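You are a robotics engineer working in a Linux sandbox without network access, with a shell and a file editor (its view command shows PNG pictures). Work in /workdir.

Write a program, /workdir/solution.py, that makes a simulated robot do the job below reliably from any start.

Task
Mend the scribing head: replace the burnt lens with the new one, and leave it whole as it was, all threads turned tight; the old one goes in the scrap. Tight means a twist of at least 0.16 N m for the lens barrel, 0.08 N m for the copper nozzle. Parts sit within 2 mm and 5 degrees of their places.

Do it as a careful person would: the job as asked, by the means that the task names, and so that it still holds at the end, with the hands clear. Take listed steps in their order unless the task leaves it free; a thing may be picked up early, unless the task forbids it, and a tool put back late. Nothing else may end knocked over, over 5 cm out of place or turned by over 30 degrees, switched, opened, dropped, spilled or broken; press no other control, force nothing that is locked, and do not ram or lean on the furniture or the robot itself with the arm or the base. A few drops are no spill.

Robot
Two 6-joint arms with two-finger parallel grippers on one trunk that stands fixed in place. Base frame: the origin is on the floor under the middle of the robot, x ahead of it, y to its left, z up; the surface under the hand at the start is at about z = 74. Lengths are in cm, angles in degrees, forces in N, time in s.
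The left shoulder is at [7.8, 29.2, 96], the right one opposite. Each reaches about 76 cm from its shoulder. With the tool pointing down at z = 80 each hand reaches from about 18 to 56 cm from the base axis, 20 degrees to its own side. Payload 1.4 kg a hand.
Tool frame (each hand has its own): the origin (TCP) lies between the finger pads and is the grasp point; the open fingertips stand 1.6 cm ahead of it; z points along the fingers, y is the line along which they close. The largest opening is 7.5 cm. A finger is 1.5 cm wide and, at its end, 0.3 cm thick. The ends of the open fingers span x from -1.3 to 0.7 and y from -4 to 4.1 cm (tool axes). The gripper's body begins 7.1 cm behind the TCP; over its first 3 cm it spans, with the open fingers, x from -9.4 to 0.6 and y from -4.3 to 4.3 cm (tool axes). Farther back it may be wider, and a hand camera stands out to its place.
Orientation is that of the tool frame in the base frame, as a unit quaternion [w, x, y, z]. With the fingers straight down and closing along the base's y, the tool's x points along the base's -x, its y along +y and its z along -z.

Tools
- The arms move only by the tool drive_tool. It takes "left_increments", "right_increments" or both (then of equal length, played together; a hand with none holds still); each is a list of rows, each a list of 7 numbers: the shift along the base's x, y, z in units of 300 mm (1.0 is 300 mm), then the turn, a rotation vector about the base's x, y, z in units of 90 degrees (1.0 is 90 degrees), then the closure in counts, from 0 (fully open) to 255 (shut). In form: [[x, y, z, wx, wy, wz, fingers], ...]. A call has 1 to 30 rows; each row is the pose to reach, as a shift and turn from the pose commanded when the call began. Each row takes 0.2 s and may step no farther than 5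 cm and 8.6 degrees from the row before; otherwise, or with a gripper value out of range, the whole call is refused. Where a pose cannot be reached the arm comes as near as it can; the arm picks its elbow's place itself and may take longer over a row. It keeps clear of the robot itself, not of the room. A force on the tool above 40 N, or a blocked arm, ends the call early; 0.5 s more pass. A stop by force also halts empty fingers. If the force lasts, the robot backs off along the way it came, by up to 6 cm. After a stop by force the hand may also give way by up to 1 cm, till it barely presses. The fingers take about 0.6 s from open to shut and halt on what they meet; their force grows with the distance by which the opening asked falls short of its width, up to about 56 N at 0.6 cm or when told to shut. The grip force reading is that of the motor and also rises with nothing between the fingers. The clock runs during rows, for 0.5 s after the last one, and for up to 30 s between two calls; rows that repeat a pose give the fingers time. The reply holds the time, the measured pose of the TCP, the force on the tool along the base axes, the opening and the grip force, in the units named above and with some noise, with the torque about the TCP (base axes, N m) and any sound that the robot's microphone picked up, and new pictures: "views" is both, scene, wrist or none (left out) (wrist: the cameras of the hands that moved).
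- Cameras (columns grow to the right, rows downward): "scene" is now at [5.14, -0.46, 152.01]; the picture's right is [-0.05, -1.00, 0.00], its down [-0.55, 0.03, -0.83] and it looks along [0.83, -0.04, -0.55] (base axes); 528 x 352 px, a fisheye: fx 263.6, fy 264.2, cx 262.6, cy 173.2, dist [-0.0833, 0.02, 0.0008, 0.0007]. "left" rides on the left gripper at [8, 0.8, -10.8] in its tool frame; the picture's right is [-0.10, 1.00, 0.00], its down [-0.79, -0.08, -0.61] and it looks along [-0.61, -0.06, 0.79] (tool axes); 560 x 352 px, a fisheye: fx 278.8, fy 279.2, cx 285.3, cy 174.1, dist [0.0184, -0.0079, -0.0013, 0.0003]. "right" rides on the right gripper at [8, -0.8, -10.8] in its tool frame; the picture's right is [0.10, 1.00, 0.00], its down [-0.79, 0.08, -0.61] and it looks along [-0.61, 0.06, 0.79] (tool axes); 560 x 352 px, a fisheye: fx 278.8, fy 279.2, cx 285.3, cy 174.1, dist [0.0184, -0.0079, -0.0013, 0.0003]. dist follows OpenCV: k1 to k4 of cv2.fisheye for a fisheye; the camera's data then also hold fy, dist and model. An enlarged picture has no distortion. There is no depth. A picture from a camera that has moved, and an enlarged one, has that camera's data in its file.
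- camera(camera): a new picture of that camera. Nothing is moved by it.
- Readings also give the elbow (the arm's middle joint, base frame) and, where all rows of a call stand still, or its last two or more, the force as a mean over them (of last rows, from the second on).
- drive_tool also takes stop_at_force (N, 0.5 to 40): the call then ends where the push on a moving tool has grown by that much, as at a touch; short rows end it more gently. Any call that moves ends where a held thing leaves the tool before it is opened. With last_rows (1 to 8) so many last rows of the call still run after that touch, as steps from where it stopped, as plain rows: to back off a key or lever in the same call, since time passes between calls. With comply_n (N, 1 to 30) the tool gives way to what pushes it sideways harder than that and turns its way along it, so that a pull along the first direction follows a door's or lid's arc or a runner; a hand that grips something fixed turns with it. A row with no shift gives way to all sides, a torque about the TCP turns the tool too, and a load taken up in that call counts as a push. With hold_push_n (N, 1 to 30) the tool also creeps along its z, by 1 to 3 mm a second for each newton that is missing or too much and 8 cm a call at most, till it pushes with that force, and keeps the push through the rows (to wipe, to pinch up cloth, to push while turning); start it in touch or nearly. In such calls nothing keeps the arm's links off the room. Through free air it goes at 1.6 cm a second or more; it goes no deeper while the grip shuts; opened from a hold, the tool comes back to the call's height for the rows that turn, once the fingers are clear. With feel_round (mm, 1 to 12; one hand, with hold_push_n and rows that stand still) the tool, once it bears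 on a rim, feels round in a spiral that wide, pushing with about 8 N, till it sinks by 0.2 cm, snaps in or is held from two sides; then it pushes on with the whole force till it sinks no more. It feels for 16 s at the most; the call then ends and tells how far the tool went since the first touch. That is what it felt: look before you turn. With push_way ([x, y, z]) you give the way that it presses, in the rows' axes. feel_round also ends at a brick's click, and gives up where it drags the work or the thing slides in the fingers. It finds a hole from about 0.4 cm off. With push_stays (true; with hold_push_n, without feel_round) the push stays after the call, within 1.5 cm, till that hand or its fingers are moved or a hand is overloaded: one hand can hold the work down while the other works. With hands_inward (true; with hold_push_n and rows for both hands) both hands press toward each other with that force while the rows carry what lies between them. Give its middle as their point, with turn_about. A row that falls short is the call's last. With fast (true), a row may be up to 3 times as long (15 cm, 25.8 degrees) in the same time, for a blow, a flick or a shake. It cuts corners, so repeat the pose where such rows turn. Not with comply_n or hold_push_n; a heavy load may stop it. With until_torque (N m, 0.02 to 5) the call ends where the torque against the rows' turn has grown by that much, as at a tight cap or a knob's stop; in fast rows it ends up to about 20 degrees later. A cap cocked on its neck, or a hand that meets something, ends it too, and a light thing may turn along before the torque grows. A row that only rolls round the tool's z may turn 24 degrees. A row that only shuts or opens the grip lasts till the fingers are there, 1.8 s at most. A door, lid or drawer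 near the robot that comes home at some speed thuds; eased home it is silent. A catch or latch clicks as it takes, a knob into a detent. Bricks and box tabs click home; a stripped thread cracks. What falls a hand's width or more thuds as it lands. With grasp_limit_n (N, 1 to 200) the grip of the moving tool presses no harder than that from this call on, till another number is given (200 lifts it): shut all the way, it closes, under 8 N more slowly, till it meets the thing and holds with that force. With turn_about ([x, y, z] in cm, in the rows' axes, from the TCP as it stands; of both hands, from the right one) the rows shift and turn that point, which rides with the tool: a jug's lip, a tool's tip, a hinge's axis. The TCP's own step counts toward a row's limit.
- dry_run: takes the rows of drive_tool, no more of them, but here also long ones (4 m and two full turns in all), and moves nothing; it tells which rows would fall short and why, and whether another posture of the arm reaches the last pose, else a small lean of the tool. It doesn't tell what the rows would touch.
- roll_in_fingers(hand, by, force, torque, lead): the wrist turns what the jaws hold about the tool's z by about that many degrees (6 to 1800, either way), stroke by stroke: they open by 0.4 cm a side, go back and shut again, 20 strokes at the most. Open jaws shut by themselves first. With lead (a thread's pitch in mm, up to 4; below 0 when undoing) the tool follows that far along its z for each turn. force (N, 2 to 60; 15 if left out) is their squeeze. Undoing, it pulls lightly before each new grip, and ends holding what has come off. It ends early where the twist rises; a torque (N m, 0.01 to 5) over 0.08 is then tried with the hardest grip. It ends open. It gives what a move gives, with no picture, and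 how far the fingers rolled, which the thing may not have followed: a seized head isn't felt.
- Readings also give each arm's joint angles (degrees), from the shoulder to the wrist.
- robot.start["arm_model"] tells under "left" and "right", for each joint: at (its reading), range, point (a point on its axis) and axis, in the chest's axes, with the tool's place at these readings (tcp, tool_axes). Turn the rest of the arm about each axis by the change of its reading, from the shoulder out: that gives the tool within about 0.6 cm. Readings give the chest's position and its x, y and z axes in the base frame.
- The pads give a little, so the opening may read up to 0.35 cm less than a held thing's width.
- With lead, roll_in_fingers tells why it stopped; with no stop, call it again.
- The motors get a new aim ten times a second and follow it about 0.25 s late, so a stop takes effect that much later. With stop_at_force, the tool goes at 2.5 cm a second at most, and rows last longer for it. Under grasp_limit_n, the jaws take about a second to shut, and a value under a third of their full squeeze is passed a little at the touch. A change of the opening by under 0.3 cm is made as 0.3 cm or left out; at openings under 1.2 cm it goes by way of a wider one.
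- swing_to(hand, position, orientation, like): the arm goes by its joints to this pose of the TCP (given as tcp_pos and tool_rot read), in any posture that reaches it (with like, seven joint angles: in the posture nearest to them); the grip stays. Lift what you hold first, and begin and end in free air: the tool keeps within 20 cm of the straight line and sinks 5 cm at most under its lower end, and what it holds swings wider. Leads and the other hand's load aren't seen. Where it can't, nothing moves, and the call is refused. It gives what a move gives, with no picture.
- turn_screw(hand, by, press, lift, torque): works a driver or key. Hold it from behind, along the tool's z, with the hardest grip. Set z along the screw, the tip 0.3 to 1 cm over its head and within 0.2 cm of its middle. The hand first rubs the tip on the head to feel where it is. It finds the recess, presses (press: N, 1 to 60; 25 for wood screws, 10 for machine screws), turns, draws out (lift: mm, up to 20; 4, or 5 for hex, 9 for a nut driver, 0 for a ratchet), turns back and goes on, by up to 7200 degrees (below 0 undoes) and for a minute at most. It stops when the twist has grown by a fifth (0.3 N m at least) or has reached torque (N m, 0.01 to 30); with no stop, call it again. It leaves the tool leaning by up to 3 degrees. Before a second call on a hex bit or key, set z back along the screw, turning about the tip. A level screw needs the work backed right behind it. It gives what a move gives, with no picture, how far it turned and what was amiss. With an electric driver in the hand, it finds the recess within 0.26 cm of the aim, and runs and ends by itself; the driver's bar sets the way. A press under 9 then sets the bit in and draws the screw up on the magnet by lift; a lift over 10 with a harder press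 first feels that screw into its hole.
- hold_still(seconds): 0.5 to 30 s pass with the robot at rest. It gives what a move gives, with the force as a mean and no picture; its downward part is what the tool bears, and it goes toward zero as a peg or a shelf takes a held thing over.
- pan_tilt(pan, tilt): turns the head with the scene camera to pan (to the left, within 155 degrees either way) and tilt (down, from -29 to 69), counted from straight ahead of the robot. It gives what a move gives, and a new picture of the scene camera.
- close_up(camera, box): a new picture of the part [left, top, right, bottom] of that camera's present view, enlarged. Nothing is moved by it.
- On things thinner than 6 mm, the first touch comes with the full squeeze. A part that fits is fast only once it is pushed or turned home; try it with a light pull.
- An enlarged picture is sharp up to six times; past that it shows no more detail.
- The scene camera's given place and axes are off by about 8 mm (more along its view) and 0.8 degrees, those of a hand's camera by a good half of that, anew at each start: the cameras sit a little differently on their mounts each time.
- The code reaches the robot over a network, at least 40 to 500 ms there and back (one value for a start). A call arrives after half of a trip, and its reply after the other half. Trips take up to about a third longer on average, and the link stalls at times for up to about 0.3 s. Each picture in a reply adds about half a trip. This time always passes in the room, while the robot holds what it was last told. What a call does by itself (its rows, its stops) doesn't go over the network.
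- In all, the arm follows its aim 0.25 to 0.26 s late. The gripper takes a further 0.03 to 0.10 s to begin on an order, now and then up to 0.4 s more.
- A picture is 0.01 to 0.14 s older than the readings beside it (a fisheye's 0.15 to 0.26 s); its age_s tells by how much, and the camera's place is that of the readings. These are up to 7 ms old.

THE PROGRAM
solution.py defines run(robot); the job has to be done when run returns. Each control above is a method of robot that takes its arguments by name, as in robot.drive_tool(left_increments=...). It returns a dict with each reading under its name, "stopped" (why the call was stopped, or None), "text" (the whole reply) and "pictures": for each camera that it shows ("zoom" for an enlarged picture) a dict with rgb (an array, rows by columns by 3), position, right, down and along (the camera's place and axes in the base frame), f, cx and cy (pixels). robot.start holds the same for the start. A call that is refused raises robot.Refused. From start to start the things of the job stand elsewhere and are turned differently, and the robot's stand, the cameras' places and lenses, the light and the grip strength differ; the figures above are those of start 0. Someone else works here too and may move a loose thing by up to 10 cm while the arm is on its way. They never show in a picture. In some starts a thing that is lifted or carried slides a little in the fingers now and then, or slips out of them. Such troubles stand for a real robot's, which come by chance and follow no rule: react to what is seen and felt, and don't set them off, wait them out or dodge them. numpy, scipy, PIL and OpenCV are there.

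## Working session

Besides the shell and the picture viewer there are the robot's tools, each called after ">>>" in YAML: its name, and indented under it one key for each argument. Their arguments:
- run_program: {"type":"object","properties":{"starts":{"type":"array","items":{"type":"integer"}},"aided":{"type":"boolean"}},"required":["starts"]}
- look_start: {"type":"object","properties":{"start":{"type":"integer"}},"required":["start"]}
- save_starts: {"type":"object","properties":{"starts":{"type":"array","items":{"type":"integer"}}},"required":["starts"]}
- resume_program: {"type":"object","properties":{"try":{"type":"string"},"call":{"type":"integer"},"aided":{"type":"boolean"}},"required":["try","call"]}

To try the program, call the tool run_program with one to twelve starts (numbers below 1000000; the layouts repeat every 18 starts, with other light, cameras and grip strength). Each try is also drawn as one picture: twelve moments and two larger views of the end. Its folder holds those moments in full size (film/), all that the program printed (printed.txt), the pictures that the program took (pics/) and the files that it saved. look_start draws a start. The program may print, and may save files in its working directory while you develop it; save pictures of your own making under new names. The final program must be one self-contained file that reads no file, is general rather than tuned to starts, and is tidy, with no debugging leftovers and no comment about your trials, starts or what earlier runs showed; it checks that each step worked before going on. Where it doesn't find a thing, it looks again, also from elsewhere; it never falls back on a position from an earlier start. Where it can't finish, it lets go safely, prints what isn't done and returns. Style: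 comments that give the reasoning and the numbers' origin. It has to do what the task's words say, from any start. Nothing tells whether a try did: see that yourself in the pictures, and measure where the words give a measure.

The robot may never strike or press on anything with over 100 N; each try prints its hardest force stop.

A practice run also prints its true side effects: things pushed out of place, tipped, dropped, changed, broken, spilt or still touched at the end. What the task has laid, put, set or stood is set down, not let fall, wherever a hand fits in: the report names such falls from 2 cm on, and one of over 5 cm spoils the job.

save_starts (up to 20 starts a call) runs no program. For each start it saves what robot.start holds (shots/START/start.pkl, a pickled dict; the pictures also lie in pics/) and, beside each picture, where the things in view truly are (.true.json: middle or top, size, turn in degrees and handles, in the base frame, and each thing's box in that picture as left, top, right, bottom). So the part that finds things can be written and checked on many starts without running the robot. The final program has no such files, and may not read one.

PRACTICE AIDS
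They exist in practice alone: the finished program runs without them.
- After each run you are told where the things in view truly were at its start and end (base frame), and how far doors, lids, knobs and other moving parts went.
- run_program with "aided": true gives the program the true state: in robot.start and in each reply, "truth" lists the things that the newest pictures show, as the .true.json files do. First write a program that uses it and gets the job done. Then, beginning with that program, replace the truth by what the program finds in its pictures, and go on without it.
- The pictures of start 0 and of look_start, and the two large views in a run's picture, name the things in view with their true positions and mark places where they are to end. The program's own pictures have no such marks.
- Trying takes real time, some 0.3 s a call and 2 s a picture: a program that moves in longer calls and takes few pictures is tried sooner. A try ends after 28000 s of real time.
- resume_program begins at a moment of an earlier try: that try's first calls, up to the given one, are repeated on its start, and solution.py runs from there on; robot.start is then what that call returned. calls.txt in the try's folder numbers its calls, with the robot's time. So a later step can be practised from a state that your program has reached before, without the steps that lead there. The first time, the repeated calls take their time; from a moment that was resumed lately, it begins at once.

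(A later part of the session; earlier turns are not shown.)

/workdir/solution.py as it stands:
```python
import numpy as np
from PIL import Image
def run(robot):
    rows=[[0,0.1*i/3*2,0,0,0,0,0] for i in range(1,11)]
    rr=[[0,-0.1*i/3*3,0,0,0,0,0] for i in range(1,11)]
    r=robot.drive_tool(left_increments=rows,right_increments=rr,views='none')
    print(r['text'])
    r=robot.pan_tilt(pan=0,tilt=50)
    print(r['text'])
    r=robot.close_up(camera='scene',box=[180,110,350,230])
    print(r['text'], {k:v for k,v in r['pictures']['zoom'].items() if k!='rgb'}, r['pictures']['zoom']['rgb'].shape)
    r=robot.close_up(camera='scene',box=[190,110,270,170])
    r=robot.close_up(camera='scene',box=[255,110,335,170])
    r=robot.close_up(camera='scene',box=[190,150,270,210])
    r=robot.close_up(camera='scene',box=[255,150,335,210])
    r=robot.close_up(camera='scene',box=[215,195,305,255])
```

View /workdir/pics/m.png

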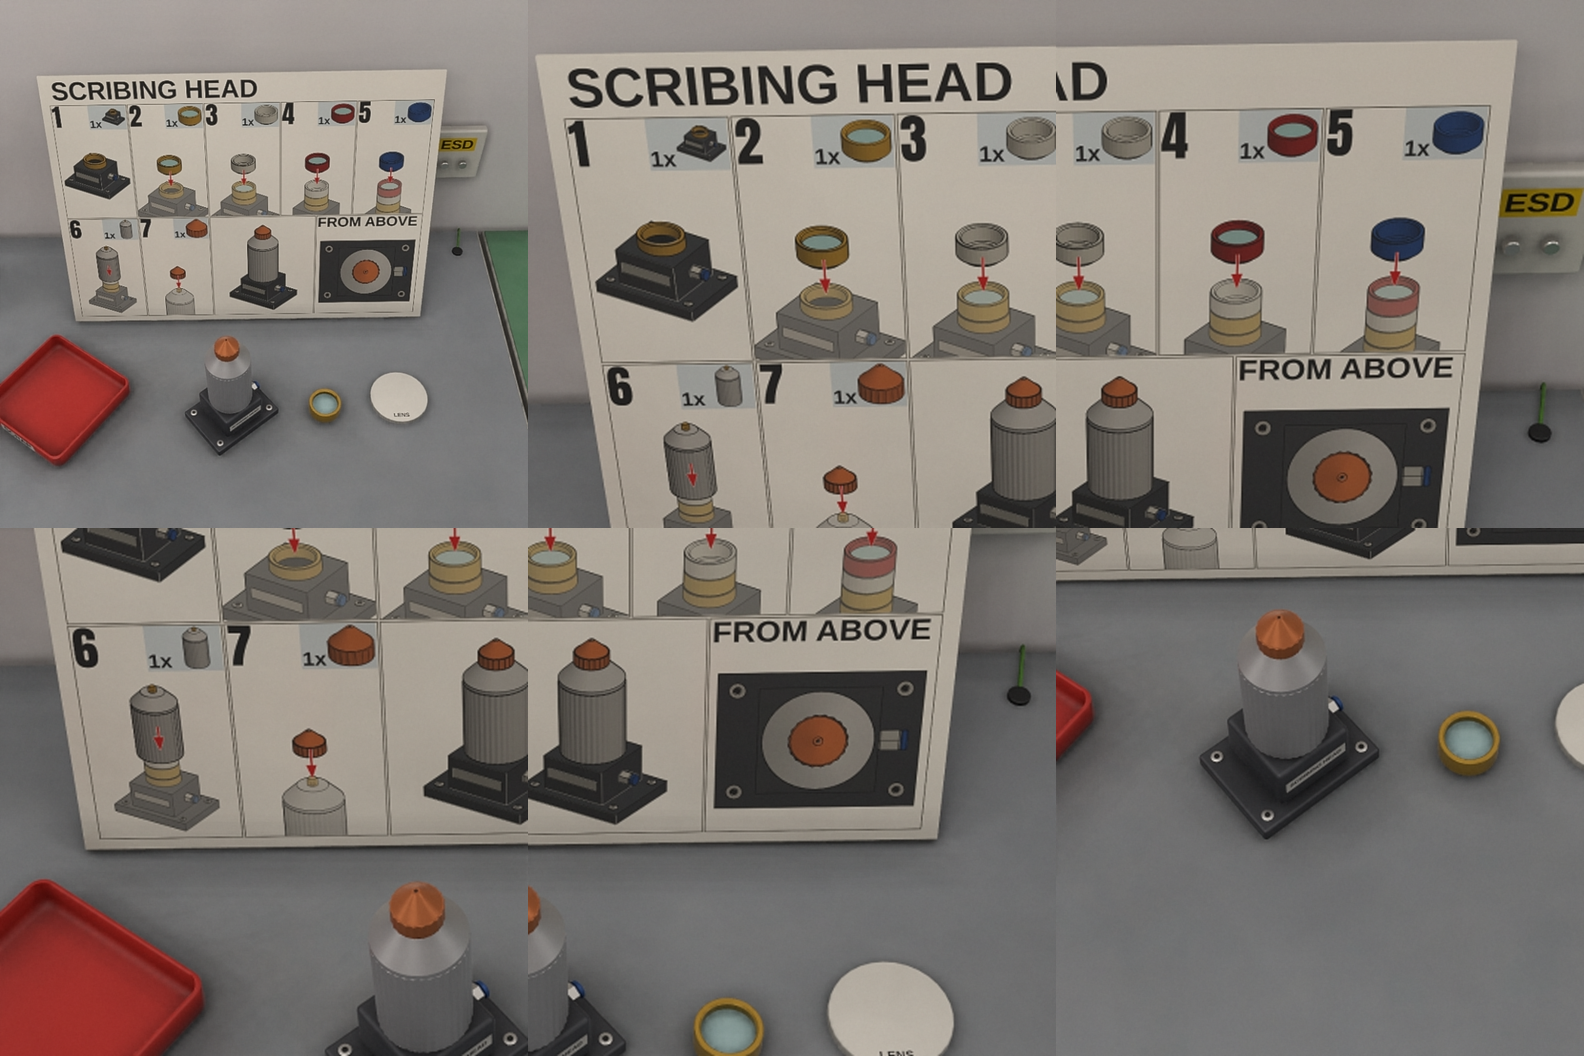

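View /workdir/runs/002_start0/film.png

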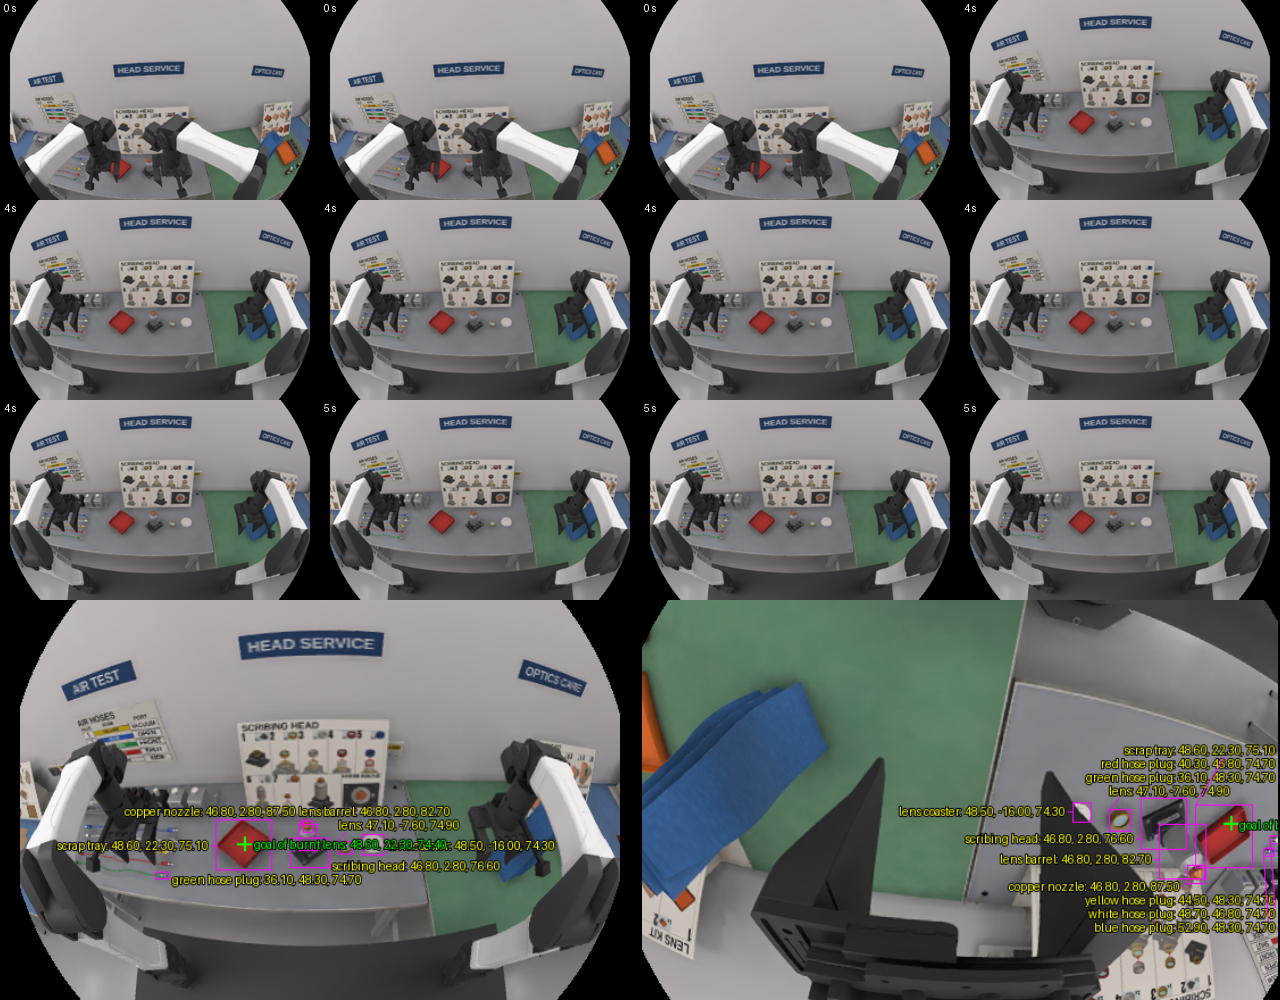

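```bash
cd /workdir; python3 -c "
from PIL import Image
import pickle
for k in range(2):
    W=Image.new('RGB',(528*3,352*3))
    for i in range(9):
        s=pickle.load(open(f'shots/{i+9*k}/start.pkl','rb'))
        W.paste(Image.fromarray(s['pictures']['scene']['rgb']),((i%3)*528,(i//3)*352))
    W.save(f'/workdir/pics/m{k}.png')
"
```

```text
(no output)
```

View /workdir/pics/m0.png

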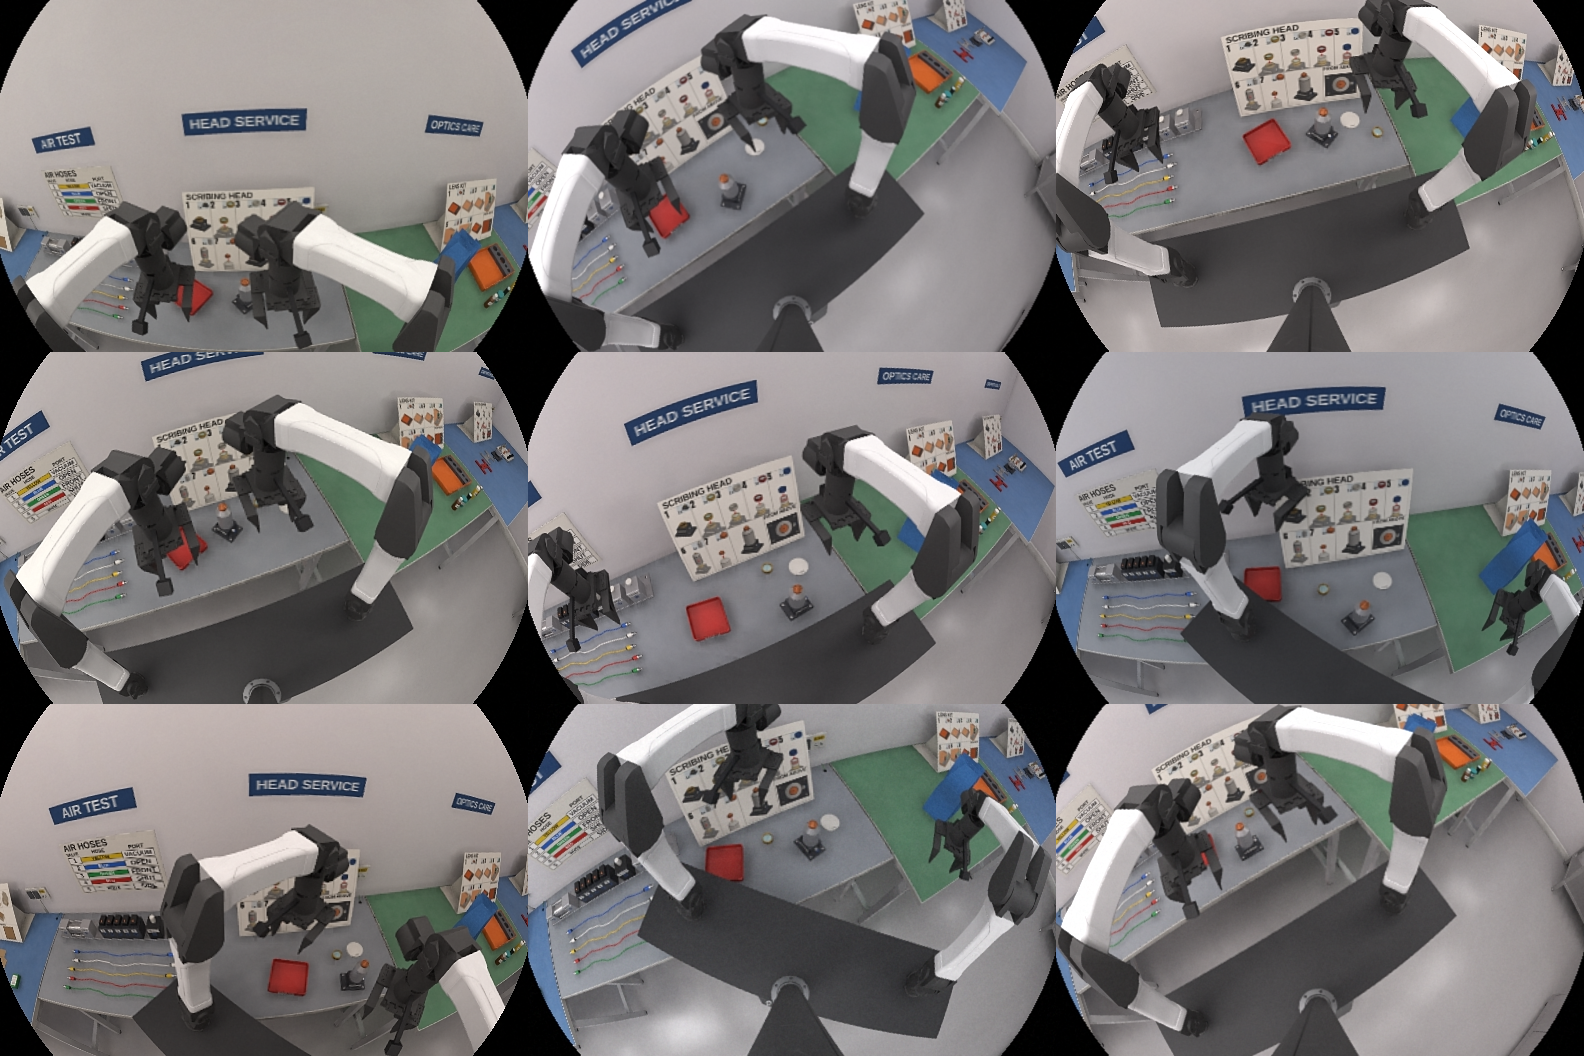

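View /workdir/pics/m1.png

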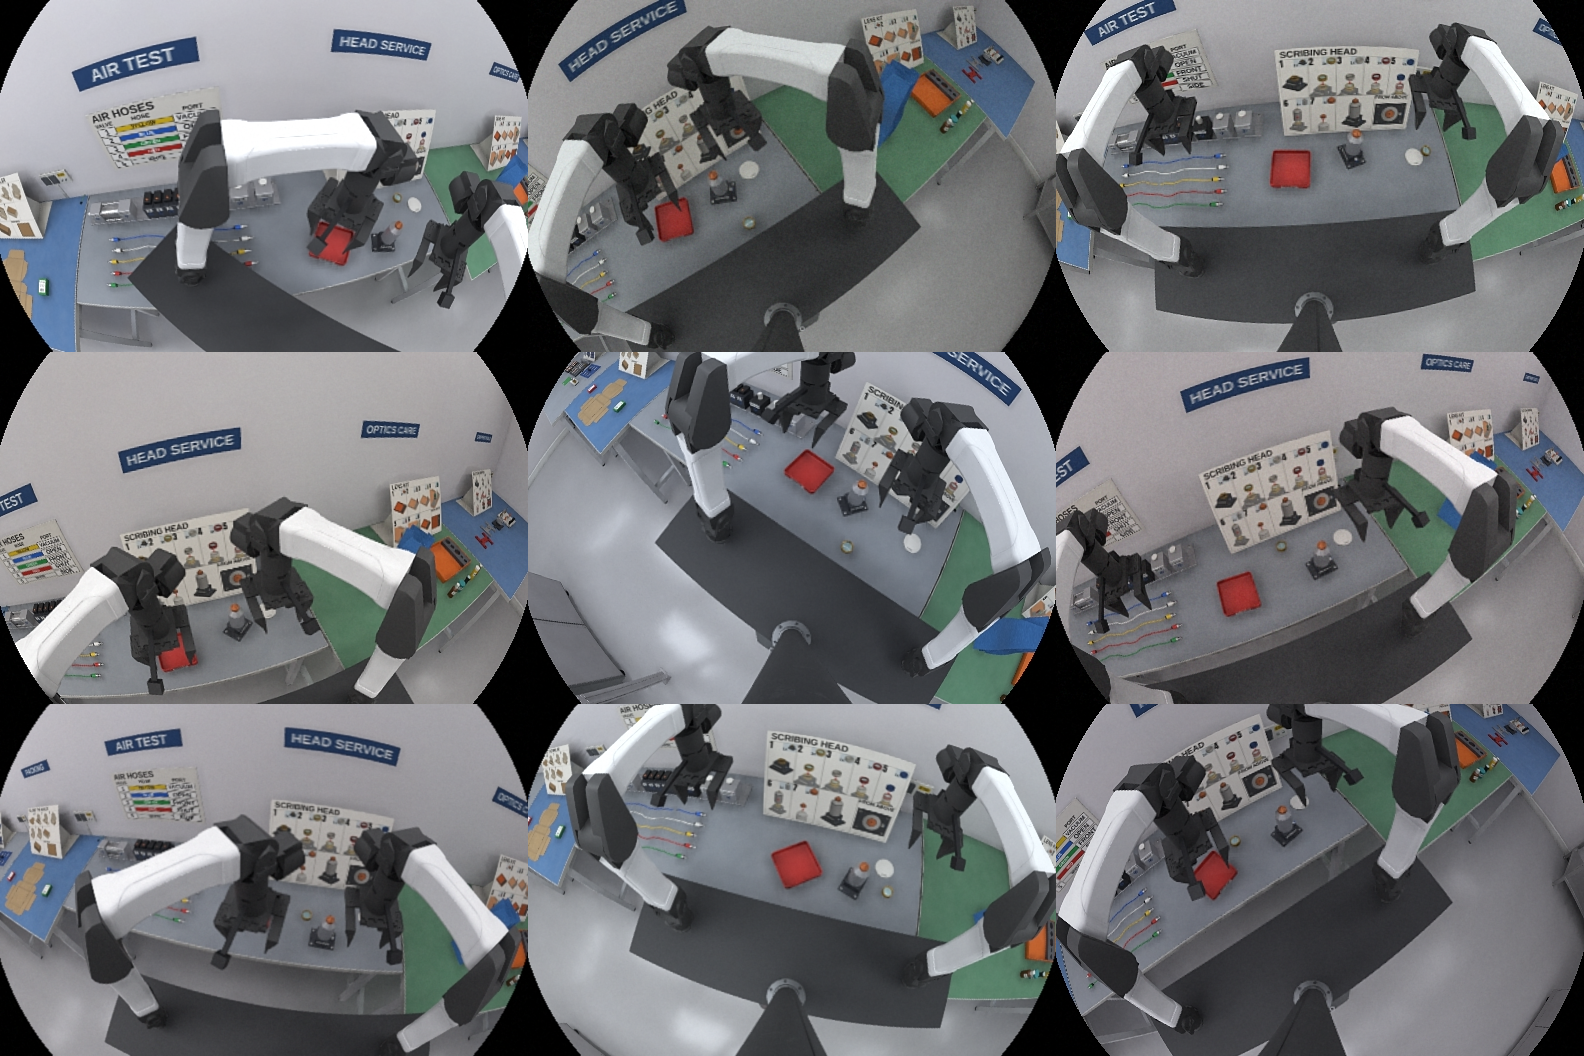

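```bash
mkdir -p /workdir/dev; cd /workdir; cat > dev/lib0.py <<'EOF'
import numpy as np, cv2, pickle, time
from scipy.spatial.transform import Rotation as Rot
def quat_R(q): return Rot.from_quat([q[1],q[2],q[3],q[0]]).as_matrix()
def down(yaw):
    c,s=np.cos(np.radians(yaw)),np.sin(np.radians(yaw))
    return np.array([[-c,-s,0],[-s,c,0],[0,0,-1.]])
def rv(R): return Rot.from_matrix(R).as_rotvec(degrees=True)
def Rv(v): return Rot.from_rotvec(v,degrees=True).as_matrix()
def cam_R(p): return np.array([p['right'],p['down'],p['along']]).T
def project(p,X,R=None,t=None):
    R=cam_R(p) if R is None else R
    t=np.array(p['position']) if t is None else t
    c=(np.atleast_2d(X)-t)@R
    if p.get('model')=='fisheye':
        r=np.hypot(c[:,0],c[:,1]); th=np.arctan2(r,c[:,2]); k=p['dist']
        d=th*(1+k[0]*th**2+k[1]*th**4+k[2]*th**6+k[3]*th**8)/np.maximum(r,1e-9)
        return np.c_[p['f']*c[:,0]*d+p['cx'],p['fy']*c[:,1]*d+p['cy']]
    return np.c_[p['f']*c[:,0]/c[:,2]+p['cx'],p['f']*c[:,1]/c[:,2]+p['cy']]
LOG=[]
class Bot:
    def __init__(s,robot):
        s.robot=robot; s.r=robot.start
        s.cmd={h:[np.array(s.r[h+'_tcp_pos']),quat_R(s.r[h+'_tool_rot'])] for h in('left','right')}
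        s.grip={'left':0,'right':0}
        LOG.append(('start',{},robot.start))
    def call(s,name,**kw):
        r=getattr(s.robot,name)(**kw)
        if 'right_tcp_pos' in r: s.r=r
        LOG.append((name,kw,r))
        return r
    def pos(s,h): return np.array(s.r[h+'_tcp_pos'])
    def rot(s,h): return quat_R(s.r[h+'_tool_rot'])
    def rel(s,h,d=(0,0,0),w=(0,0,0),grip=None,step=2.5,astep=6,hold=0,n=None,**kw):
        d=np.array(d,float);w=np.array(w,float)
        if grip is not None: s.grip[h]=grip
        n=n or int(max(1,np.ceil(np.linalg.norm(d)/step),np.ceil(np.linalg.norm(w)/astep)))
        rows=[list(d*i/n/30)+list(w*i/n/90)+[s.grip[h]] for i in range(1,n+1)]
        rows+=[rows[-1]]*hold
        kw.setdefault('views','none')
        r=s.call('drive_tool',**{h+'_increments':[[float(x) for x in q] for q in rows]},**kw)
        s.cmd[h]=[s.cmd[h][0]+d,Rv(w)@s.cmd[h][1]]
        return r
    def go(s,h,p,R,**kw):
        return s.rel(h,np.array(p)-s.cmd[h][0],rv(R@s.cmd[h][1].T),**kw)
    def zoom(s,cam,c,half):
        return s.call('close_up',camera=cam,box=[int(c[0]-half),int(c[1]-half),int(c[0]+half),int(c[1]+half)])['pictures']['zoom']
    def show(s,h,tag=''):
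        r=s.r
        print(tag,'t',r['clock'],'pos',s.pos(h),'err',np.round(s.pos(h)-s.cmd[h][0],2),np.round(rv(s.rot(h)@s.cmd[h][1].T),2),'F',r[h+'_contact_force'],'M',r[h+'_moment'],'open',r[h+'_opening'],r[h+'_grip_force'],'stop',r['stopped'])
def truth(r,name):
    t=r['truth']
    if isinstance(t,dict): t=t['things']
    for x in t:
        if x['name']==name: return x
def save(): pickle.dump(LOG,open('log.pkl','wb'))
EOF
cat > dev/e1.py <<'EOF'
def run(robot):
    b=Bot(robot)
    print(robot.start['truth'])
    H=np.array([46.8,2.8,74.])
    b.go('left',[25,38,101],down(0))
    b.go('right',[44,0.5,95],down(38)); b.show('right')
    for p,yaw in [([46.8,2.8,95],38),([46.8,2.8,91.5],38),([46.8,2.8,91.5],0),([46.8,2.8,91.5],75),([42,-1,91.5],38)]:
        r=b.go('right',p,down(yaw),hold=2,views='wrist'); b.show('right')
        pic=r['pictures']['right']
        c=project(pic,H+[0,0,4])[0]
        b.zoom('right',c,75)
    b.go('right',[42,-1,95],down(38)); b.show('right')
    for ax in range(3):
        for sg in (1,-1):
            for i in range(6):
                d=np.zeros(3); d[ax]=0.1*sg
                b.rel('right',d); b.show('right',f'ax{ax} {sg}')
    save()
EOF
cat dev/lib0.py dev/e1.py > solution.py
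```

```text
(no output)
```

>>> run_program:
  starts: [0]
  aided: true

```text
start 0: the program ran to its end; ended at 47 s after 49 calls; force stops 0; side effects: none; picture: runs/003_start0/film.png
truly, at the start (base frame, cm): scribing head middle [46.8, 2.8, 76.6], turned -51.0 degrees; lens middle [47.1, -7.6, 74.9], turned -57.0 degrees; lens barrel middle [46.8, 2.8, 82.7], turned -51.0 degrees; copper nozzle middle [46.8, 2.8, 87.5], turned -51.0 degrees; scrap top [48.6, 22.3, 74.4], turned 54.0 degrees; scrap tray middle [48.6, 22.3, 75.1], turned -126.0 degrees; lens coaster middle [48.5, -16.0, 74.3], turned -90.0 degrees; red hose plug middle [40.3, 46.8, 74.7], turned -180.0 degrees; green hose plug middle [36.1, 48.3, 74.7], turned -180.0 degrees; leaflet middle [67.0, 1.0, 88.3], turned -90.0 degrees; yellow hose plug middle [44.5, 48.3, 74.7], turned -180.0 degrees; white hose plug middle [48.7, 46.8, 74.7], turned -180.0 degrees
truly, at the end (base frame, cm): scribing head middle [46.8, 2.8, 76.6], turned -51.0 degrees; lens middle [47.1, -7.6, 74.9], turned -57.0 degrees; lens barrel middle [46.8, 2.8, 82.7], turned -51.0 degrees; copper nozzle middle [46.8, 2.8, 87.5], turned -51.0 degrees; scrap top [48.6, 22.3, 74.4], turned 54.0 degrees; green hose plug middle [36.1, 48.3, 74.7], turned -180.0 degrees; lens coaster middle [48.5, -16.0, 74.3], turned -90.0 degrees; red hose plug middle [40.3, 46.8, 74.7], turned -180.0 degrees; yellow hose plug middle [44.5, 48.3, 74.7], turned -180.0 degrees; white hose plug middle [48.7, 46.8, 74.7], turned -180.0 degrees; scrap tray middle [48.6, 22.3, 75.1], turned -126.0 degrees; leaflet middle [67.0, 1.0, 88.3], turned -90.0 degrees; blue hose plug middle [52.9, 48.3, 74.7], turned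 -180.0 degrees
 0.4, -1.8] M [0.02, -0.04, -0.02] open 7.51 0.1 stop None
ax1 -1 t 34.7 pos [29.61 -6.63 98.08] err [-12.39  -5.93   3.08] [  0.44  -0.21 -21.45] F [2.1, 2.4, 1.0] M [0.01, 0.0, 0.0] open 7.51 0.0 stop None
ax1 -1 t 35.6 pos [29.58 -6.67 98.15] err [-12.42  -5.87   3.15] [  0.59  -0.29 -21.45] F [2.4, 1.7, 0.6] M [-0.02, 0.02, -0.01] open 7.51 0.0 stop None
ax1 -1 t 36.4 pos [29.58 -6.67 98.14] err [-12.42  -5.77   3.14] [  0.59  -0.29 -21.45] F [1.5, 1.0, 0.7] M [0.0, 0.01, -0.02] open 7.51 0.1 stop None
ax1 -1 t 37.2 pos [29.52 -6.8  98.16] err [-12.48  -5.8    3.16] [  0.44  -0.21 -21.56] F [1.8, 1.4, -0.1] M [0.0, 0.01, -0.05] open 7.51 0.0 stop None
ax2 1 t 38.3 pos [29.56 -6.86 98.16] err [-12.44  -5.86   3.06] [  0.44  -0.21 -21.45] F [0.1, 0.3, -1.2] M [0.03, -0.02, -0.02] open 7.51 0.0 stop None
ax2 1 t 39.1 pos [29.56 -6.87 98.33] err [-12.44  -5.87   3.13] [  0.59  -0.29 -21.45] F [2.9, 3.5, 1.6] M [-0.02, 0.03, 0.01] open 7.51 0.1 stop None
ax2 1 t 39.9 pos [29.59 -6.82 98.42] err [-12.41  -5.82   3.12] [  0.73  -0.36 -21.45] F [2.0, 2.9, 0.3] M [0.04, 0.01, 0.01] open 7.51 0.0 stop None
ax2 1 t 40.8 pos [29.58 -6.82 98.58] err [-12.42  -5.82   3.18] [  0.62  -0.39 -21.45] F [-1.9, -2.2, -3.0] M [0.05, -0.02, -0.02] open 7.51 0.1 stop None
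ax2 1 t 41.6 pos [29.62 -6.78 98.7 ] err [-12.38  -5.78   3.2 ] [  0.73  -0.36 -21.43] F [-2.6, -0.8, -1.3] M [0.01, -0.02, -0.01] open 7.51 0.1 stop None
ax2 1 t 42.4 pos [29.51 -6.77 98.74] err [-12.49  -5.77   3.14] [  0.59  -0.29 -21.32] F [-0.2, -0.5, -0.7] M [0.02, 0.01, 0.01] open 7.51 0.1 stop None
ax2 -1 t 43.2 pos [29.49 -6.89 98.59] err [-12.51  -5.89   3.09] [  0.4   -0.11 -21.32] F [-2.9, -1.8, -1.7] M [0.01, -0.04, 0.0] open 7.51 0.1 stop None
ax2 -1 t 44.1 pos [29.54 -6.89 98.59] err [-12.46  -5.89   3.19] [  0.44  -0.21 -21.45] F [-0.4, -0.3, -0.5] M [0.0, 0.01, 0.02] open 7.51 0.1 stop None
ax2 -1 t 44.9 pos [29.56 -6.83 98.47] err [-12.44  -5.83   3.17] [  0.59  -0.29 -21.32] F [-1.0, -0.2, 0.0] M [-0.01, 0.0, -0.01] open 7.51 0.2 stop None
ax2 -1 t 45.8 pos [29.56 -6.85 98.42] err [-12.44  -5.85   3.22] [  0.59  -0.29 -21.45] F [2.0, 0.8, 1.0] M [-0.02, 0.02, -0.01] open 7.51 0.0 stop None
ax2 -1 t 46.6 pos [29.6  -6.85 98.39] err [-12.4   -5.85   3.29] [  0.59  -0.29 -21.45] F [-0.5, 0.3, 1.0] M [-0.01, 0.0, -0.03] open 7.51 0.1 stop None
ax2 -1 t 47.4 pos [29.65 -6.82 98.18] err [-12.35  -5.82   3.18] [  0.59  -0.29 -21.45] F [-0.3, 0.3, 0.9] M [0.0, 0.01, -0.03] open 7.51 0.1 stop None
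```

```bash
cd /workdir; cut -c1-220 runs/003_start0/printed.txt; ls runs/003_start0 runs/003_start0/pics; python3 -c "
import pickle
L=pickle.load(open('runs/003_start0/log.pkl','rb'))
print(L[2][2]['text'])
"
```

```text
[{'name': 'scribing head', 'centre': [46.8, 2.8, 76.6], 'size': [8.4, 6.4, 5.2], 'yaw': -51.0, 'tilt': 0, 'foot_top_z': [74.0, 79.2]}, {'name': 'lens', 'centre': [47.1, -7.6, 74.9], 'size': [3.5, 3.5, 1.8], 'yaw': -57.0,
 t 3.9 pos [34.19 -3.3  98.31] err [-9.81 -3.8   3.31] [  0.62  -0.39 -21.32] F [-2.6, -1.9, -1.4] M [0.03, -0.05, 0.0] open 7.51 0.0 stop None
 t 4.7 pos [34.36 -3.22 98.25] err [-12.44  -6.02   3.25] [  0.73  -0.36 -21.32] F [0.5, 0.1, 0.0] M [-0.01, 0.04, -0.01] open 7.51 0.1 stop None
 t 6.4 pos [34.47 -3.28 94.5 ] err [-12.33  -6.08   3.  ] [  0.55  -0.18 -21.45] F [2.7, 3.2, 0.4] M [0.01, 0.01, -0.02] open 7.51 0.0 stop None
 t 9.1 pos [34.4  -3.06 94.5 ] err [-12.4   -5.86   3.  ] [ -0.    -0.35 -20.87] F [1.4, 2.3, 0.9] M [0.01, -0.01, 0.02] open 7.51 0.1 stop None
 t 13.1 pos [34.45 -3.08 94.66] err [-12.35  -5.88   3.16] [  0.67   0.08 -21.51] F [1.0, 1.9, 1.0] M [-0.01, 0.06, -0.02] open 7.51 0.2 stop None
 t 15.8 pos [29.42 -6.8  94.68] err [-12.58  -5.8    3.18] [  0.36   0.   -21.2 ] F [1.4, 0.8, 1.0] M [0.0, 0.0, 0.01] open 7.51 0.1 stop None
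 t 17.1 pos [29.45 -6.76 97.96] err [-12.55  -5.76   2.96] [  0.4   -0.11 -21.2 ] F [-2.9, -2.0, -2.8] M [0.03, -0.06, 0.01] open 7.51 0.1 stop None
ax0 1 t 17.9 pos [29.59 -6.79 98.  ] err [-12.51  -5.79   3.  ] [  0.55  -0.18 -21.32] F [-1.6, -1.5, -0.9] M [0.03, 0.04, -0.01] open 7.51 0.1 stop None
ax0 1 t 18.8 pos [29.68 -6.72 98.14] err [-12.52  -5.72   3.14] [  0.7   -0.25 -21.43] F [-0.4, 1.3, 0.4] M [0.0, 0.0, -0.07] open 7.51 0.1 stop None
ax0 1 t 19.6 pos [29.81 -6.85 98.15] err [-12.49  -5.85   3.15] [  0.62  -0.4  -21.43] F [-1.4, -0.8, -0.7] M [-0.02, -0.04, -0.03] open 7.51 0.0 stop None
ax0 1 t 20.4 pos [29.89 -6.81 98.19] err [-12.51  -5.81   3.19] [  0.73  -0.36 -21.56] F [-1.2, -0.9, -0.1] M [-0.01, -0.02, -0.04] open 7.51 0.1 stop None
ax0 1 t 21.3 pos [30.02 -6.91 98.2 ] err [-12.48  -5.91   3.2 ] [  0.62  -0.39 -21.56] F [-1.8, -2.3, -1.9] M [-0.01, 0.0, -0.01] open 7.51 0.0 stop None
ax0 1 t 22.1 pos [30.11 -6.87 98.1 ] err [-12.49  -5.87   3.1 ] [  0.62  -0.39 -21.56] F [-2.7, -1.2, -0.9] M [-0.02, -0.02, 0.0] open 7.51 0.1 stop None
ax0 -1 t 22.9 pos [30.09 -6.86 98.1 ] err [-12.41  -5.86   3.1 ] [  0.62  -0.39 -21.56] F [-1.4, -1.3, -0.2] M [0.01, -0.03, -0.03] open 7.51 0.0 stop None
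ax0 -1 t 23.8 pos [29.99 -6.82 98.09] err [-12.41  -5.82   3.09] [  0.59  -0.29 -21.45] F [0.8, 1.6, 0.7] M [-0.02, 0.0, -0.01] open 7.51 0.0 stop None
ax0 -1 t 24.6 pos [29.87 -6.9  98.05] err [-12.43  -5.9    3.05] [  0.44  -0.21 -21.32] F [2.7, 1.7, 1.0] M [0.02, 0.0, 0.04] open 7.51 0.1 stop None
ax0 -1 t 25.4 pos [29.79 -6.92 98.1 ] err [-12.41  -5.92   3.1 ] [  0.44  -0.21 -21.32] F [2.7, 2.1, 0.9] M [-0.05, 0.08, -0.03] open 7.51 0.1 stop None
ax0 -1 t 26.3 pos [29.67 -6.87 98.08] err [-12.43  -5.87   3.08] [  0.44  -0.21 -21.2 ] F [1.5, 1.1, 1.8] M [0.0, 0.01, 0.01] open 7.51 0.0 stop None
ax0 -1 t 27.1 pos [29.56 -6.94 98.06] err [-12.44  -5.94   3.06] [  0.4   -0.11 -21.2 ] F [2.3, 2.1, 0.4] M [0.01, 0.0, 0.04] open 7.51 0.0 stop None
ax1 1 t 28.0 pos [29.6  -6.92 98.08] err [-12.4   -6.02   3.08] [  0.44  -0.21 -21.2 ] F [-1.7, -1.5, -0.7] M [-0.04, 0.0, 0.01] open 7.51 0.0 stop None
ax1 1 t 28.8 pos [29.59 -6.77 98.11] err [-12.41  -5.97   3.11] [  0.59  -0.29 -21.2 ] F [-1.5, -1.3, -1.8] M [0.01, -0.01, 0.02] open 7.51 0.1 stop None
ax1 1 t 29.6 pos [29.56 -6.67 98.13] err [-12.44  -5.97   3.13] [  0.59  -0.29 -21.2 ] F [-1.7, -2.9, -2.3] M [0.02, -0.02, 0.0] open 7.51 0.1 stop None
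ax1 1 t 30.6 pos [29.48 -6.55 98.11] err [-12.52  -5.95   3.11] [  0.59  -0.29 -21.2 ] F [-2.1, -3.2, -1.7] M [0.02, -0.04, 0.08] open 7.51 0.0 stop None
ax1 1 t 31.4 pos [29.5  -6.5  98.13] err [-12.5   -6.     3.13] [  0.62  -0.39 -21.2 ] F [-1.7, -1.5, -0.7] M [0.01, 0.0, 0.06] open 7.51 0.1 stop None
ax1 1 t 32.2 pos [29.51 -6.35 98.06] err [-12.49  -5.95   3.06] [  0.59  -0.29 -21.2 ] F [-2.5, -2.0, -1.1] M [0.0, -0.01, -0.01] open 7.51 0.0 stop None
ax1 -1 t 33.1 pos [29.61 -6.36 98.07] err [-12.39  -5.86   3.07] [  0.62  -0.39 -21.32] F [-0.6, -2.1, -1.0] M [0.0, 0.03, -0.01] open 7.51 0.0 stop None
ax1 -1 t 33.9 pos [29.59 -6.44 98.12] err [-12.41  -5.84   3.12] [  0.59  -0.29 -21.45] F [-0.8, 0.4, -1.8] M [0.02, -0.04, -0.02] open 7.51 0.1 stop None
ax1 -1 t 34.7 pos [29.61 -6.63 98.08] err [-12.39  -5.93   3.08] [  0.44  -0.21 -21.45] F [2.1, 2.4, 1.0] M [0.01, 0.0, 0.0] open 7.51 0.0 stop None
ax1 -1 t 35.6 pos [29.58 -6.67 98.15] err [-12.42  -5.87   3.15] [  0.59  -0.29 -21.45] F [2.4, 1.7, 0.6] M [-0.02, 0.02, -0.01] open 7.51 0.0 stop None
ax1 -1 t 36.4 pos [29.58 -6.67 98.14] err [-12.42  -5.77   3.14] [  0.59  -0.29 -21.45] F [1.5, 1.0, 0.7] M [0.0, 0.01, -0.02] open 7.51 0.1 stop None
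ax1 -1 t 37.2 pos [29.52 -6.8  98.16] err [-12.48  -5.8    3.16] [  0.44  -0.21 -21.56] F [1.8, 1.4, -0.1] M [0.0, 0.01, -0.05] open 7.51 0.0 stop None
ax2 1 t 38.3 pos [29.56 -6.86 98.16] err [-12.44  -5.86   3.06] [  0.44  -0.21 -21.45] F [0.1, 0.3, -1.2] M [0.03, -0.02, -0.02] open 7.51 0.0 stop None
ax2 1 t 39.1 pos [29.56 -6.87 98.33] err [-12.44  -5.87   3.13] [  0.59  -0.29 -21.45] F [2.9, 3.5, 1.6] M [-0.02, 0.03, 0.01] open 7.51 0.1 stop None
ax2 1 t 39.9 pos [29.59 -6.82 98.42] err [-12.41  -5.82   3.12] [  0.73  -0.36 -21.45] F [2.0, 2.9, 0.3] M [0.04, 0.01, 0.01] open 7.51 0.0 stop None
ax2 1 t 40.8 pos [29.58 -6.82 98.58] err [-12.42  -5.82   3.18] [  0.62  -0.39 -21.45] F [-1.9, -2.2, -3.0] M [0.05, -0.02, -0.02] open 7.51 0.1 stop None
ax2 1 t 41.6 pos [29.62 -6.78 98.7 ] err [-12.38  -5.78   3.2 ] [  0.73  -0.36 -21.43] F [-2.6, -0.8, -1.3] M [0.01, -0.02, -0.01] open 7.51 0.1 stop None
ax2 1 t 42.4 pos [29.51 -6.77 98.74] err [-12.49  -5.77   3.14] [  0.59  -0.29 -21.32] F [-0.2, -0.5, -0.7] M [0.02, 0.01, 0.01] open 7.51 0.1 stop None
ax2 -1 t 43.2 pos [29.49 -6.89 98.59] err [-12.51  -5.89   3.09] [  0.4   -0.11 -21.32] F [-2.9, -1.8, -1.7] M [0.01, -0.04, 0.0] open 7.51 0.1 stop None
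ax2 -1 t 44.1 pos [29.54 -6.89 98.59] err [-12.46  -5.89   3.19] [  0.44  -0.21 -21.45] F [-0.4, -0.3, -0.5] M [0.0, 0.01, 0.02] open 7.51 0.1 stop None
ax2 -1 t 44.9 pos [29.56 -6.83 98.47] err [-12.44  -5.83   3.17] [  0.59  -0.29 -21.32] F [-1.0, -0.2, 0.0] M [-0.01, 0.0, -0.01] open 7.51 0.2 stop None
ax2 -1 t 45.8 pos [29.56 -6.85 98.42] err [-12.44  -5.85   3.22] [  0.59  -0.29 -21.45] F [2.0, 0.8, 1.0] M [-0.02, 0.02, -0.01] open 7.51 0.0 stop None
ax2 -1 t 46.6 pos [29.6  -6.85 98.39] err [-12.4   -5.85   3.29] [  0.59  -0.29 -21.45] F [-0.5, 0.3, 1.0] M [-0.01, 0.0, -0.03] open 7.51 0.1 stop None
ax2 -1 t 47.4 pos [29.65 -6.82 98.18] err [-12.35  -5.82   3.18] [  0.59  -0.29 -21.45] F [-0.3, 0.3, 0.9] M [0.0, 0.01, -0.03] open 7.51 0.1 stop None
runs/003_start0:
calls.txt
film
film.png
log.pkl
pics
printed.txt
solution.py

runs/003_start0/pics:
000_left.json
000_left.png
000_right.json
000_right.png
000_scene.json
000_scene.png
003_right.json
003_right.png
004_zoom.json
004_zoom.png
005_right.json
005_right.png
007_zoom.json
007_zoom.png
008_right.json
008_right.png
009_zoom.json
009_zoom.png
010_right.json
010_right.png
012_zoom.json
012_zoom.png
013_right.json
013_right.png
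014_zoom.json
014_zoom.png
clock: 3.9
left_tcp_pos: [24.83, 38.07, 101.06]
left_tool_rot: [-0.002, 0.0, 1.0, 0.002]
left_contact_force: [-1.4, 0.8, -0.6]
left_moment: [0.02, 0.01, -0.01]
left_opening: 7.51
left_grip_force: 0.1
left_joint angles: [-19.0, -5.2, 0.0, 102.7, 82.7, 90.2, -19.0]
left_elbow: [5.61, 29.89, 122.3]
right_tcp_pos: [34.19, -3.3, 98.31]
right_tool_rot: [0.005, -0.145, 0.989, 0.004]
right_contact_force: [-2.6, -1.9, -1.4]
right_moment: [0.03, -0.05, 0.0]
right_opening: 7.51
right_grip_force: 0.0
right_joint angles: [40.7, 36.9, 0.0, 54.7, 87.6, 89.8, 24.0]
right_elbow: [19.51, -18.29, 117.12]
right hand out of reach, approached as far as the arm can: row 4 (row 4: joint 4 at its end (1 is at the shoulder); short by 1.3 cm and 2.0 degrees)
right joints allow a turn about the tool's z of: [90.0, -150.0]
chest position: [0.0, 0.01, 96.0]
chest axes: [[1.0, 0.0, 0.0], [0.0, 1.0, 0.0], [0.0, 0.0, 1.0]]
head pan, tilt: [-2.7, 33.7]
```

```bash
cd /workdir; cat > dev/kin0.py <<'EOF'
import numpy as np, pickle
from scipy.spatial.transform import Rotation as Rot
import sys; sys.path.insert(0,'/workdir/dev')
from lib0 import *
IDX=[0,1,3,4,5,6]
def rod(a,t):
    K=np.array([[0,-a[2],a[1]],[a[2],0,-a[0]],[-a[1],a[0],0]])
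    return np.eye(3)+np.sin(t)*K+(1-np.cos(t))*K@K
class Kin:
    def __init__(s,start,h):
        m=start['arm_model'][h]; c=np.array(start['chest position'])
        s.at=np.array(m['at'])[IDX]; s.rng=np.array(m['range'])[IDX]
        s.pt=np.array(m['point'])[IDX]+c; s.ax=np.array(m['axis'])[IDX]; s.ax/=np.linalg.norm(s.ax,axis=1)[:,None]
        s.p0=np.array(m['tcp'])+c; s.R0=Rot.from_matrix(np.array(m['tool_axes']).T).as_matrix()
    def fk(s,q,jac=False):
        R=np.eye(3);t=np.zeros(3);P=[];A=[]
        for i in range(6):
            P.append(R@s.pt[i]+t);A.append(R@s.ax[i])
            Ri=rod(s.ax[i],np.radians(q[i]-s.at[i]))
            t=t+R@(s.pt[i]-Ri@s.pt[i]);R=R@Ri
        p=R@s.p0+t
        if jac:
            A=np.array(A);P=np.array(P)
            return p,R@s.R0,np.vstack([np.cross(A,p-P).T,A.T]),P
        return p,R@s.R0
    def ik(s,p,R,q=None):
        if q is None:
            d=p-s.pt[0]; az=np.degrees(np.arctan2(d[1],d[0]))*s.ax[0][2]
            q=np.array([az,40,60,80,90,0.])
        q=q.copy()
        for it in range(60):
            pp,RR,J,P=s.fk(q,True)
            e=np.r_[p-pp,20*np.radians(rv(R@RR.T))]; J=J*np.array([1,1,1,20,20,20])[:,None]
            if np.linalg.norm(e)<1e-3: break
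            dq=np.degrees(np.linalg.solve(J.T@J+1*np.eye(6),J.T@e))
            q+=dq*min(1,20/np.abs(dq).max())
        return q,np.linalg.norm(e)
    def margin(s,q): return np.minimum(q-s.rng[:,0],s.rng[:,1]-q)
if __name__=='__main__':
    L=pickle.load(open('/workdir/runs/003_start0/log.pkl','rb'))
    k=Kin(L[0][2],'right')
    for n,kw,r in L[:16]:
        if 'right_tcp_pos' in r:
            q=np.array(r['right_joint angles'])[IDX]
            p,R=k.fk(q); print(np.round(p-r['right_tcp_pos'],2),np.round(rv(R@quat_R(r['right_tool_rot']).T),2))
    print(k.fk(np.array([0,0,0,0,90,0.]),True))
    for rel in (0,60,90,110):
        print('rel yaw',rel)
        for z in (75,78,82,85,88,90,92,94,96,98,100):
            ok=[]
            for d in np.arange(8,66,1.):
                q,e=k.ik(np.array([6+d,-30,z]),down(rel))
                if e<0.01 and k.margin(q).min()>0: ok.append(d)
            print(z,(ok[0],ok[-1]) if ok else None)
EOF
python3 dev/kin0.py; cd runs/003_start0/pics; python3 -c "
from PIL import Image
W=Image.new('RGB',(560*3,352+560))
for i,(a,b) in enumerate([('005_right','007_zoom'),('008_right','009_zoom'),('010_right','012_zoom')]):
    W.paste(Image.open(a+'.png'),(i*560,0)); W.paste(Image.open(b+'.png'),(i*560,352))
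W.save('/workdir/pics/m.png')
"
```

```text
[ 0.01  0.01 -0.01] [-0.06 -0.   -0.01]
[ 0.01 -0.    0.  ] [-0.06 -0.   -0.01]
[0.04 0.03 0.04] [0.14 0.03 0.02]
[-0.02  0.04 -0.01] [0.02 0.01 0.02]
[-0.    0.02  0.04] [ 0.04 -0.05  0.05]
[0.01 0.03 0.04] [ 0.01 -0.08 -0.03]
[0.02 0.01 0.01] [-0.03 -0.17  0.01]
[-0.01  0.01 -0.01] [-0.08 -0.09  0.01]
[-0.01 -0.01 -0.04] [-0.1   0.02  0.11]
[-0.01 -0.01 -0.  ] [-0.1  -0.03  0.02]
[ 0.01 -0.02  0.01] [-0.02 -0.02  0.03]
(array([  6.40676652, -29.99319814, 170.9259586 ]), array([[ 9.99999997e-01,  6.85177750e-06,  8.03346869e-05],
       [-6.85599449e-06,  9.99999999e-01,  5.24927155e-05],
       [-8.03343271e-05, -5.24932661e-05,  9.99999995e-01]]), array([[ 3.19813687e-03,  7.49259586e+01,  4.85259580e+01,
         2.40202695e+01,  1.38416450e-04,  5.82521488e-03],
       [ 4.06766522e-01,  6.26642669e-04,  4.05846471e-04,
         2.00893336e-04, -1.66280975e+01,  4.39870584e+00],
       [-0.00000000e+00,  1.59495708e+00,  1.58993534e+00,
        -4.40077629e+00, -5.61955521e-03, -2.31697619e-04],
       [ 0.00000000e+00, -8.36349218e-06, -8.36349218e-06,
        -8.36349218e-06,  9.99999993e-01,  7.64947563e-05],
       [ 0.00000000e+00,  1.00000000e+00,  1.00000000e+00,
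         1.00000000e+00,  8.36349213e-06,  5.25727404e-05],
       [ 1.00000000e+00,  0.00000000e+00, -4.87764321e-18,
        -7.73669715e-17, -1.16114805e-04,  9.99999996e-01]]), array([[  6.        , -29.99      ,  91.91      ],
       [  8.00172359, -29.99163927,  96.        ],
       [  7.99670179, -29.98499927, 122.40000058],
       [  2.00599015, -29.98362736, 146.90568915],
       [ -1.94468595, -29.98764843, 154.29883071],
       [  2.00705933, -29.98806111, 157.8357657 ]]))
rel yaw 0
75 (np.float64(8.0), np.float64(49.0))
78 (np.float64(8.0), np.float64(48.0))
82 (np.float64(8.0), np.float64(48.0))
85 (np.float64(8.0), np.float64(47.0))
88 (np.float64(8.0), np.float64(46.0))
90 (np.float64(8.0), np.float64(45.0))
92 (np.float64(8.0), np.float64(44.0))
94 (np.float64(8.0), np.float64(42.0))
96 (np.float64(8.0), np.float64(40.0))
98 (np.float64(8.0), np.float64(38.0))
100 (np.float64(10.0), np.float64(35.0))
rel yaw 60
75 (np.float64(8.0), np.float64(51.0))
78 (np.float64(8.0), np.float64(50.0))
82 (np.float64(8.0), np.float64(50.0))
85 (np.float64(8.0), np.float64(49.0))
88 (np.float64(8.0), np.float64(48.0))
90 (np.float64(8.0), np.float64(47.0))
92 (np.float64(8.0), np.float64(46.0))
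94 (np.float64(8.0), np.float64(44.0))
96 (np.float64(8.0), np.float64(42.0))
98 (np.float64(8.0), np.float64(40.0))
100 (np.float64(11.0), np.float64(37.0))
rel yaw 90
75 (np.float64(9.0), np.float64(53.0))
78 (np.float64(8.0), np.float64(53.0))
82 (np.float64(8.0), np.float64(52.0))
85 (np.float64(8.0), np.float64(51.0))
88 (np.float64(8.0), np.float64(50.0))
90 (np.float64(8.0), np.float64(49.0))
92 (np.float64(8.0), np.float64(48.0))
94 (np.float64(8.0), np.float64(46.0))
96 (np.float64(8.0), np.float64(44.0))
98 (np.float64(10.0), np.float64(42.0))
100 (np.float64(13.0), np.float64(39.0))
rel yaw 110
75 (np.float64(11.0), np.float64(54.0))
78 (np.float64(9.0), np.float64(54.0))
82 (np.float64(8.0), np.float64(54.0))
85 (np.float64(8.0), np.float64(53.0))
88 (np.float64(8.0), np.float64(52.0))
90 (np.float64(8.0), np.float64(51.0))
92 (np.float64(8.0), np.float64(49.0))
94 (np.float64(8.0), np.float64(48.0))
96 (np.float64(9.0), np.float64(46.0))
98 (np.float64(12.0), np.float64(44.0))
100 (np.float64(15.0), np.float64(41.0))
```

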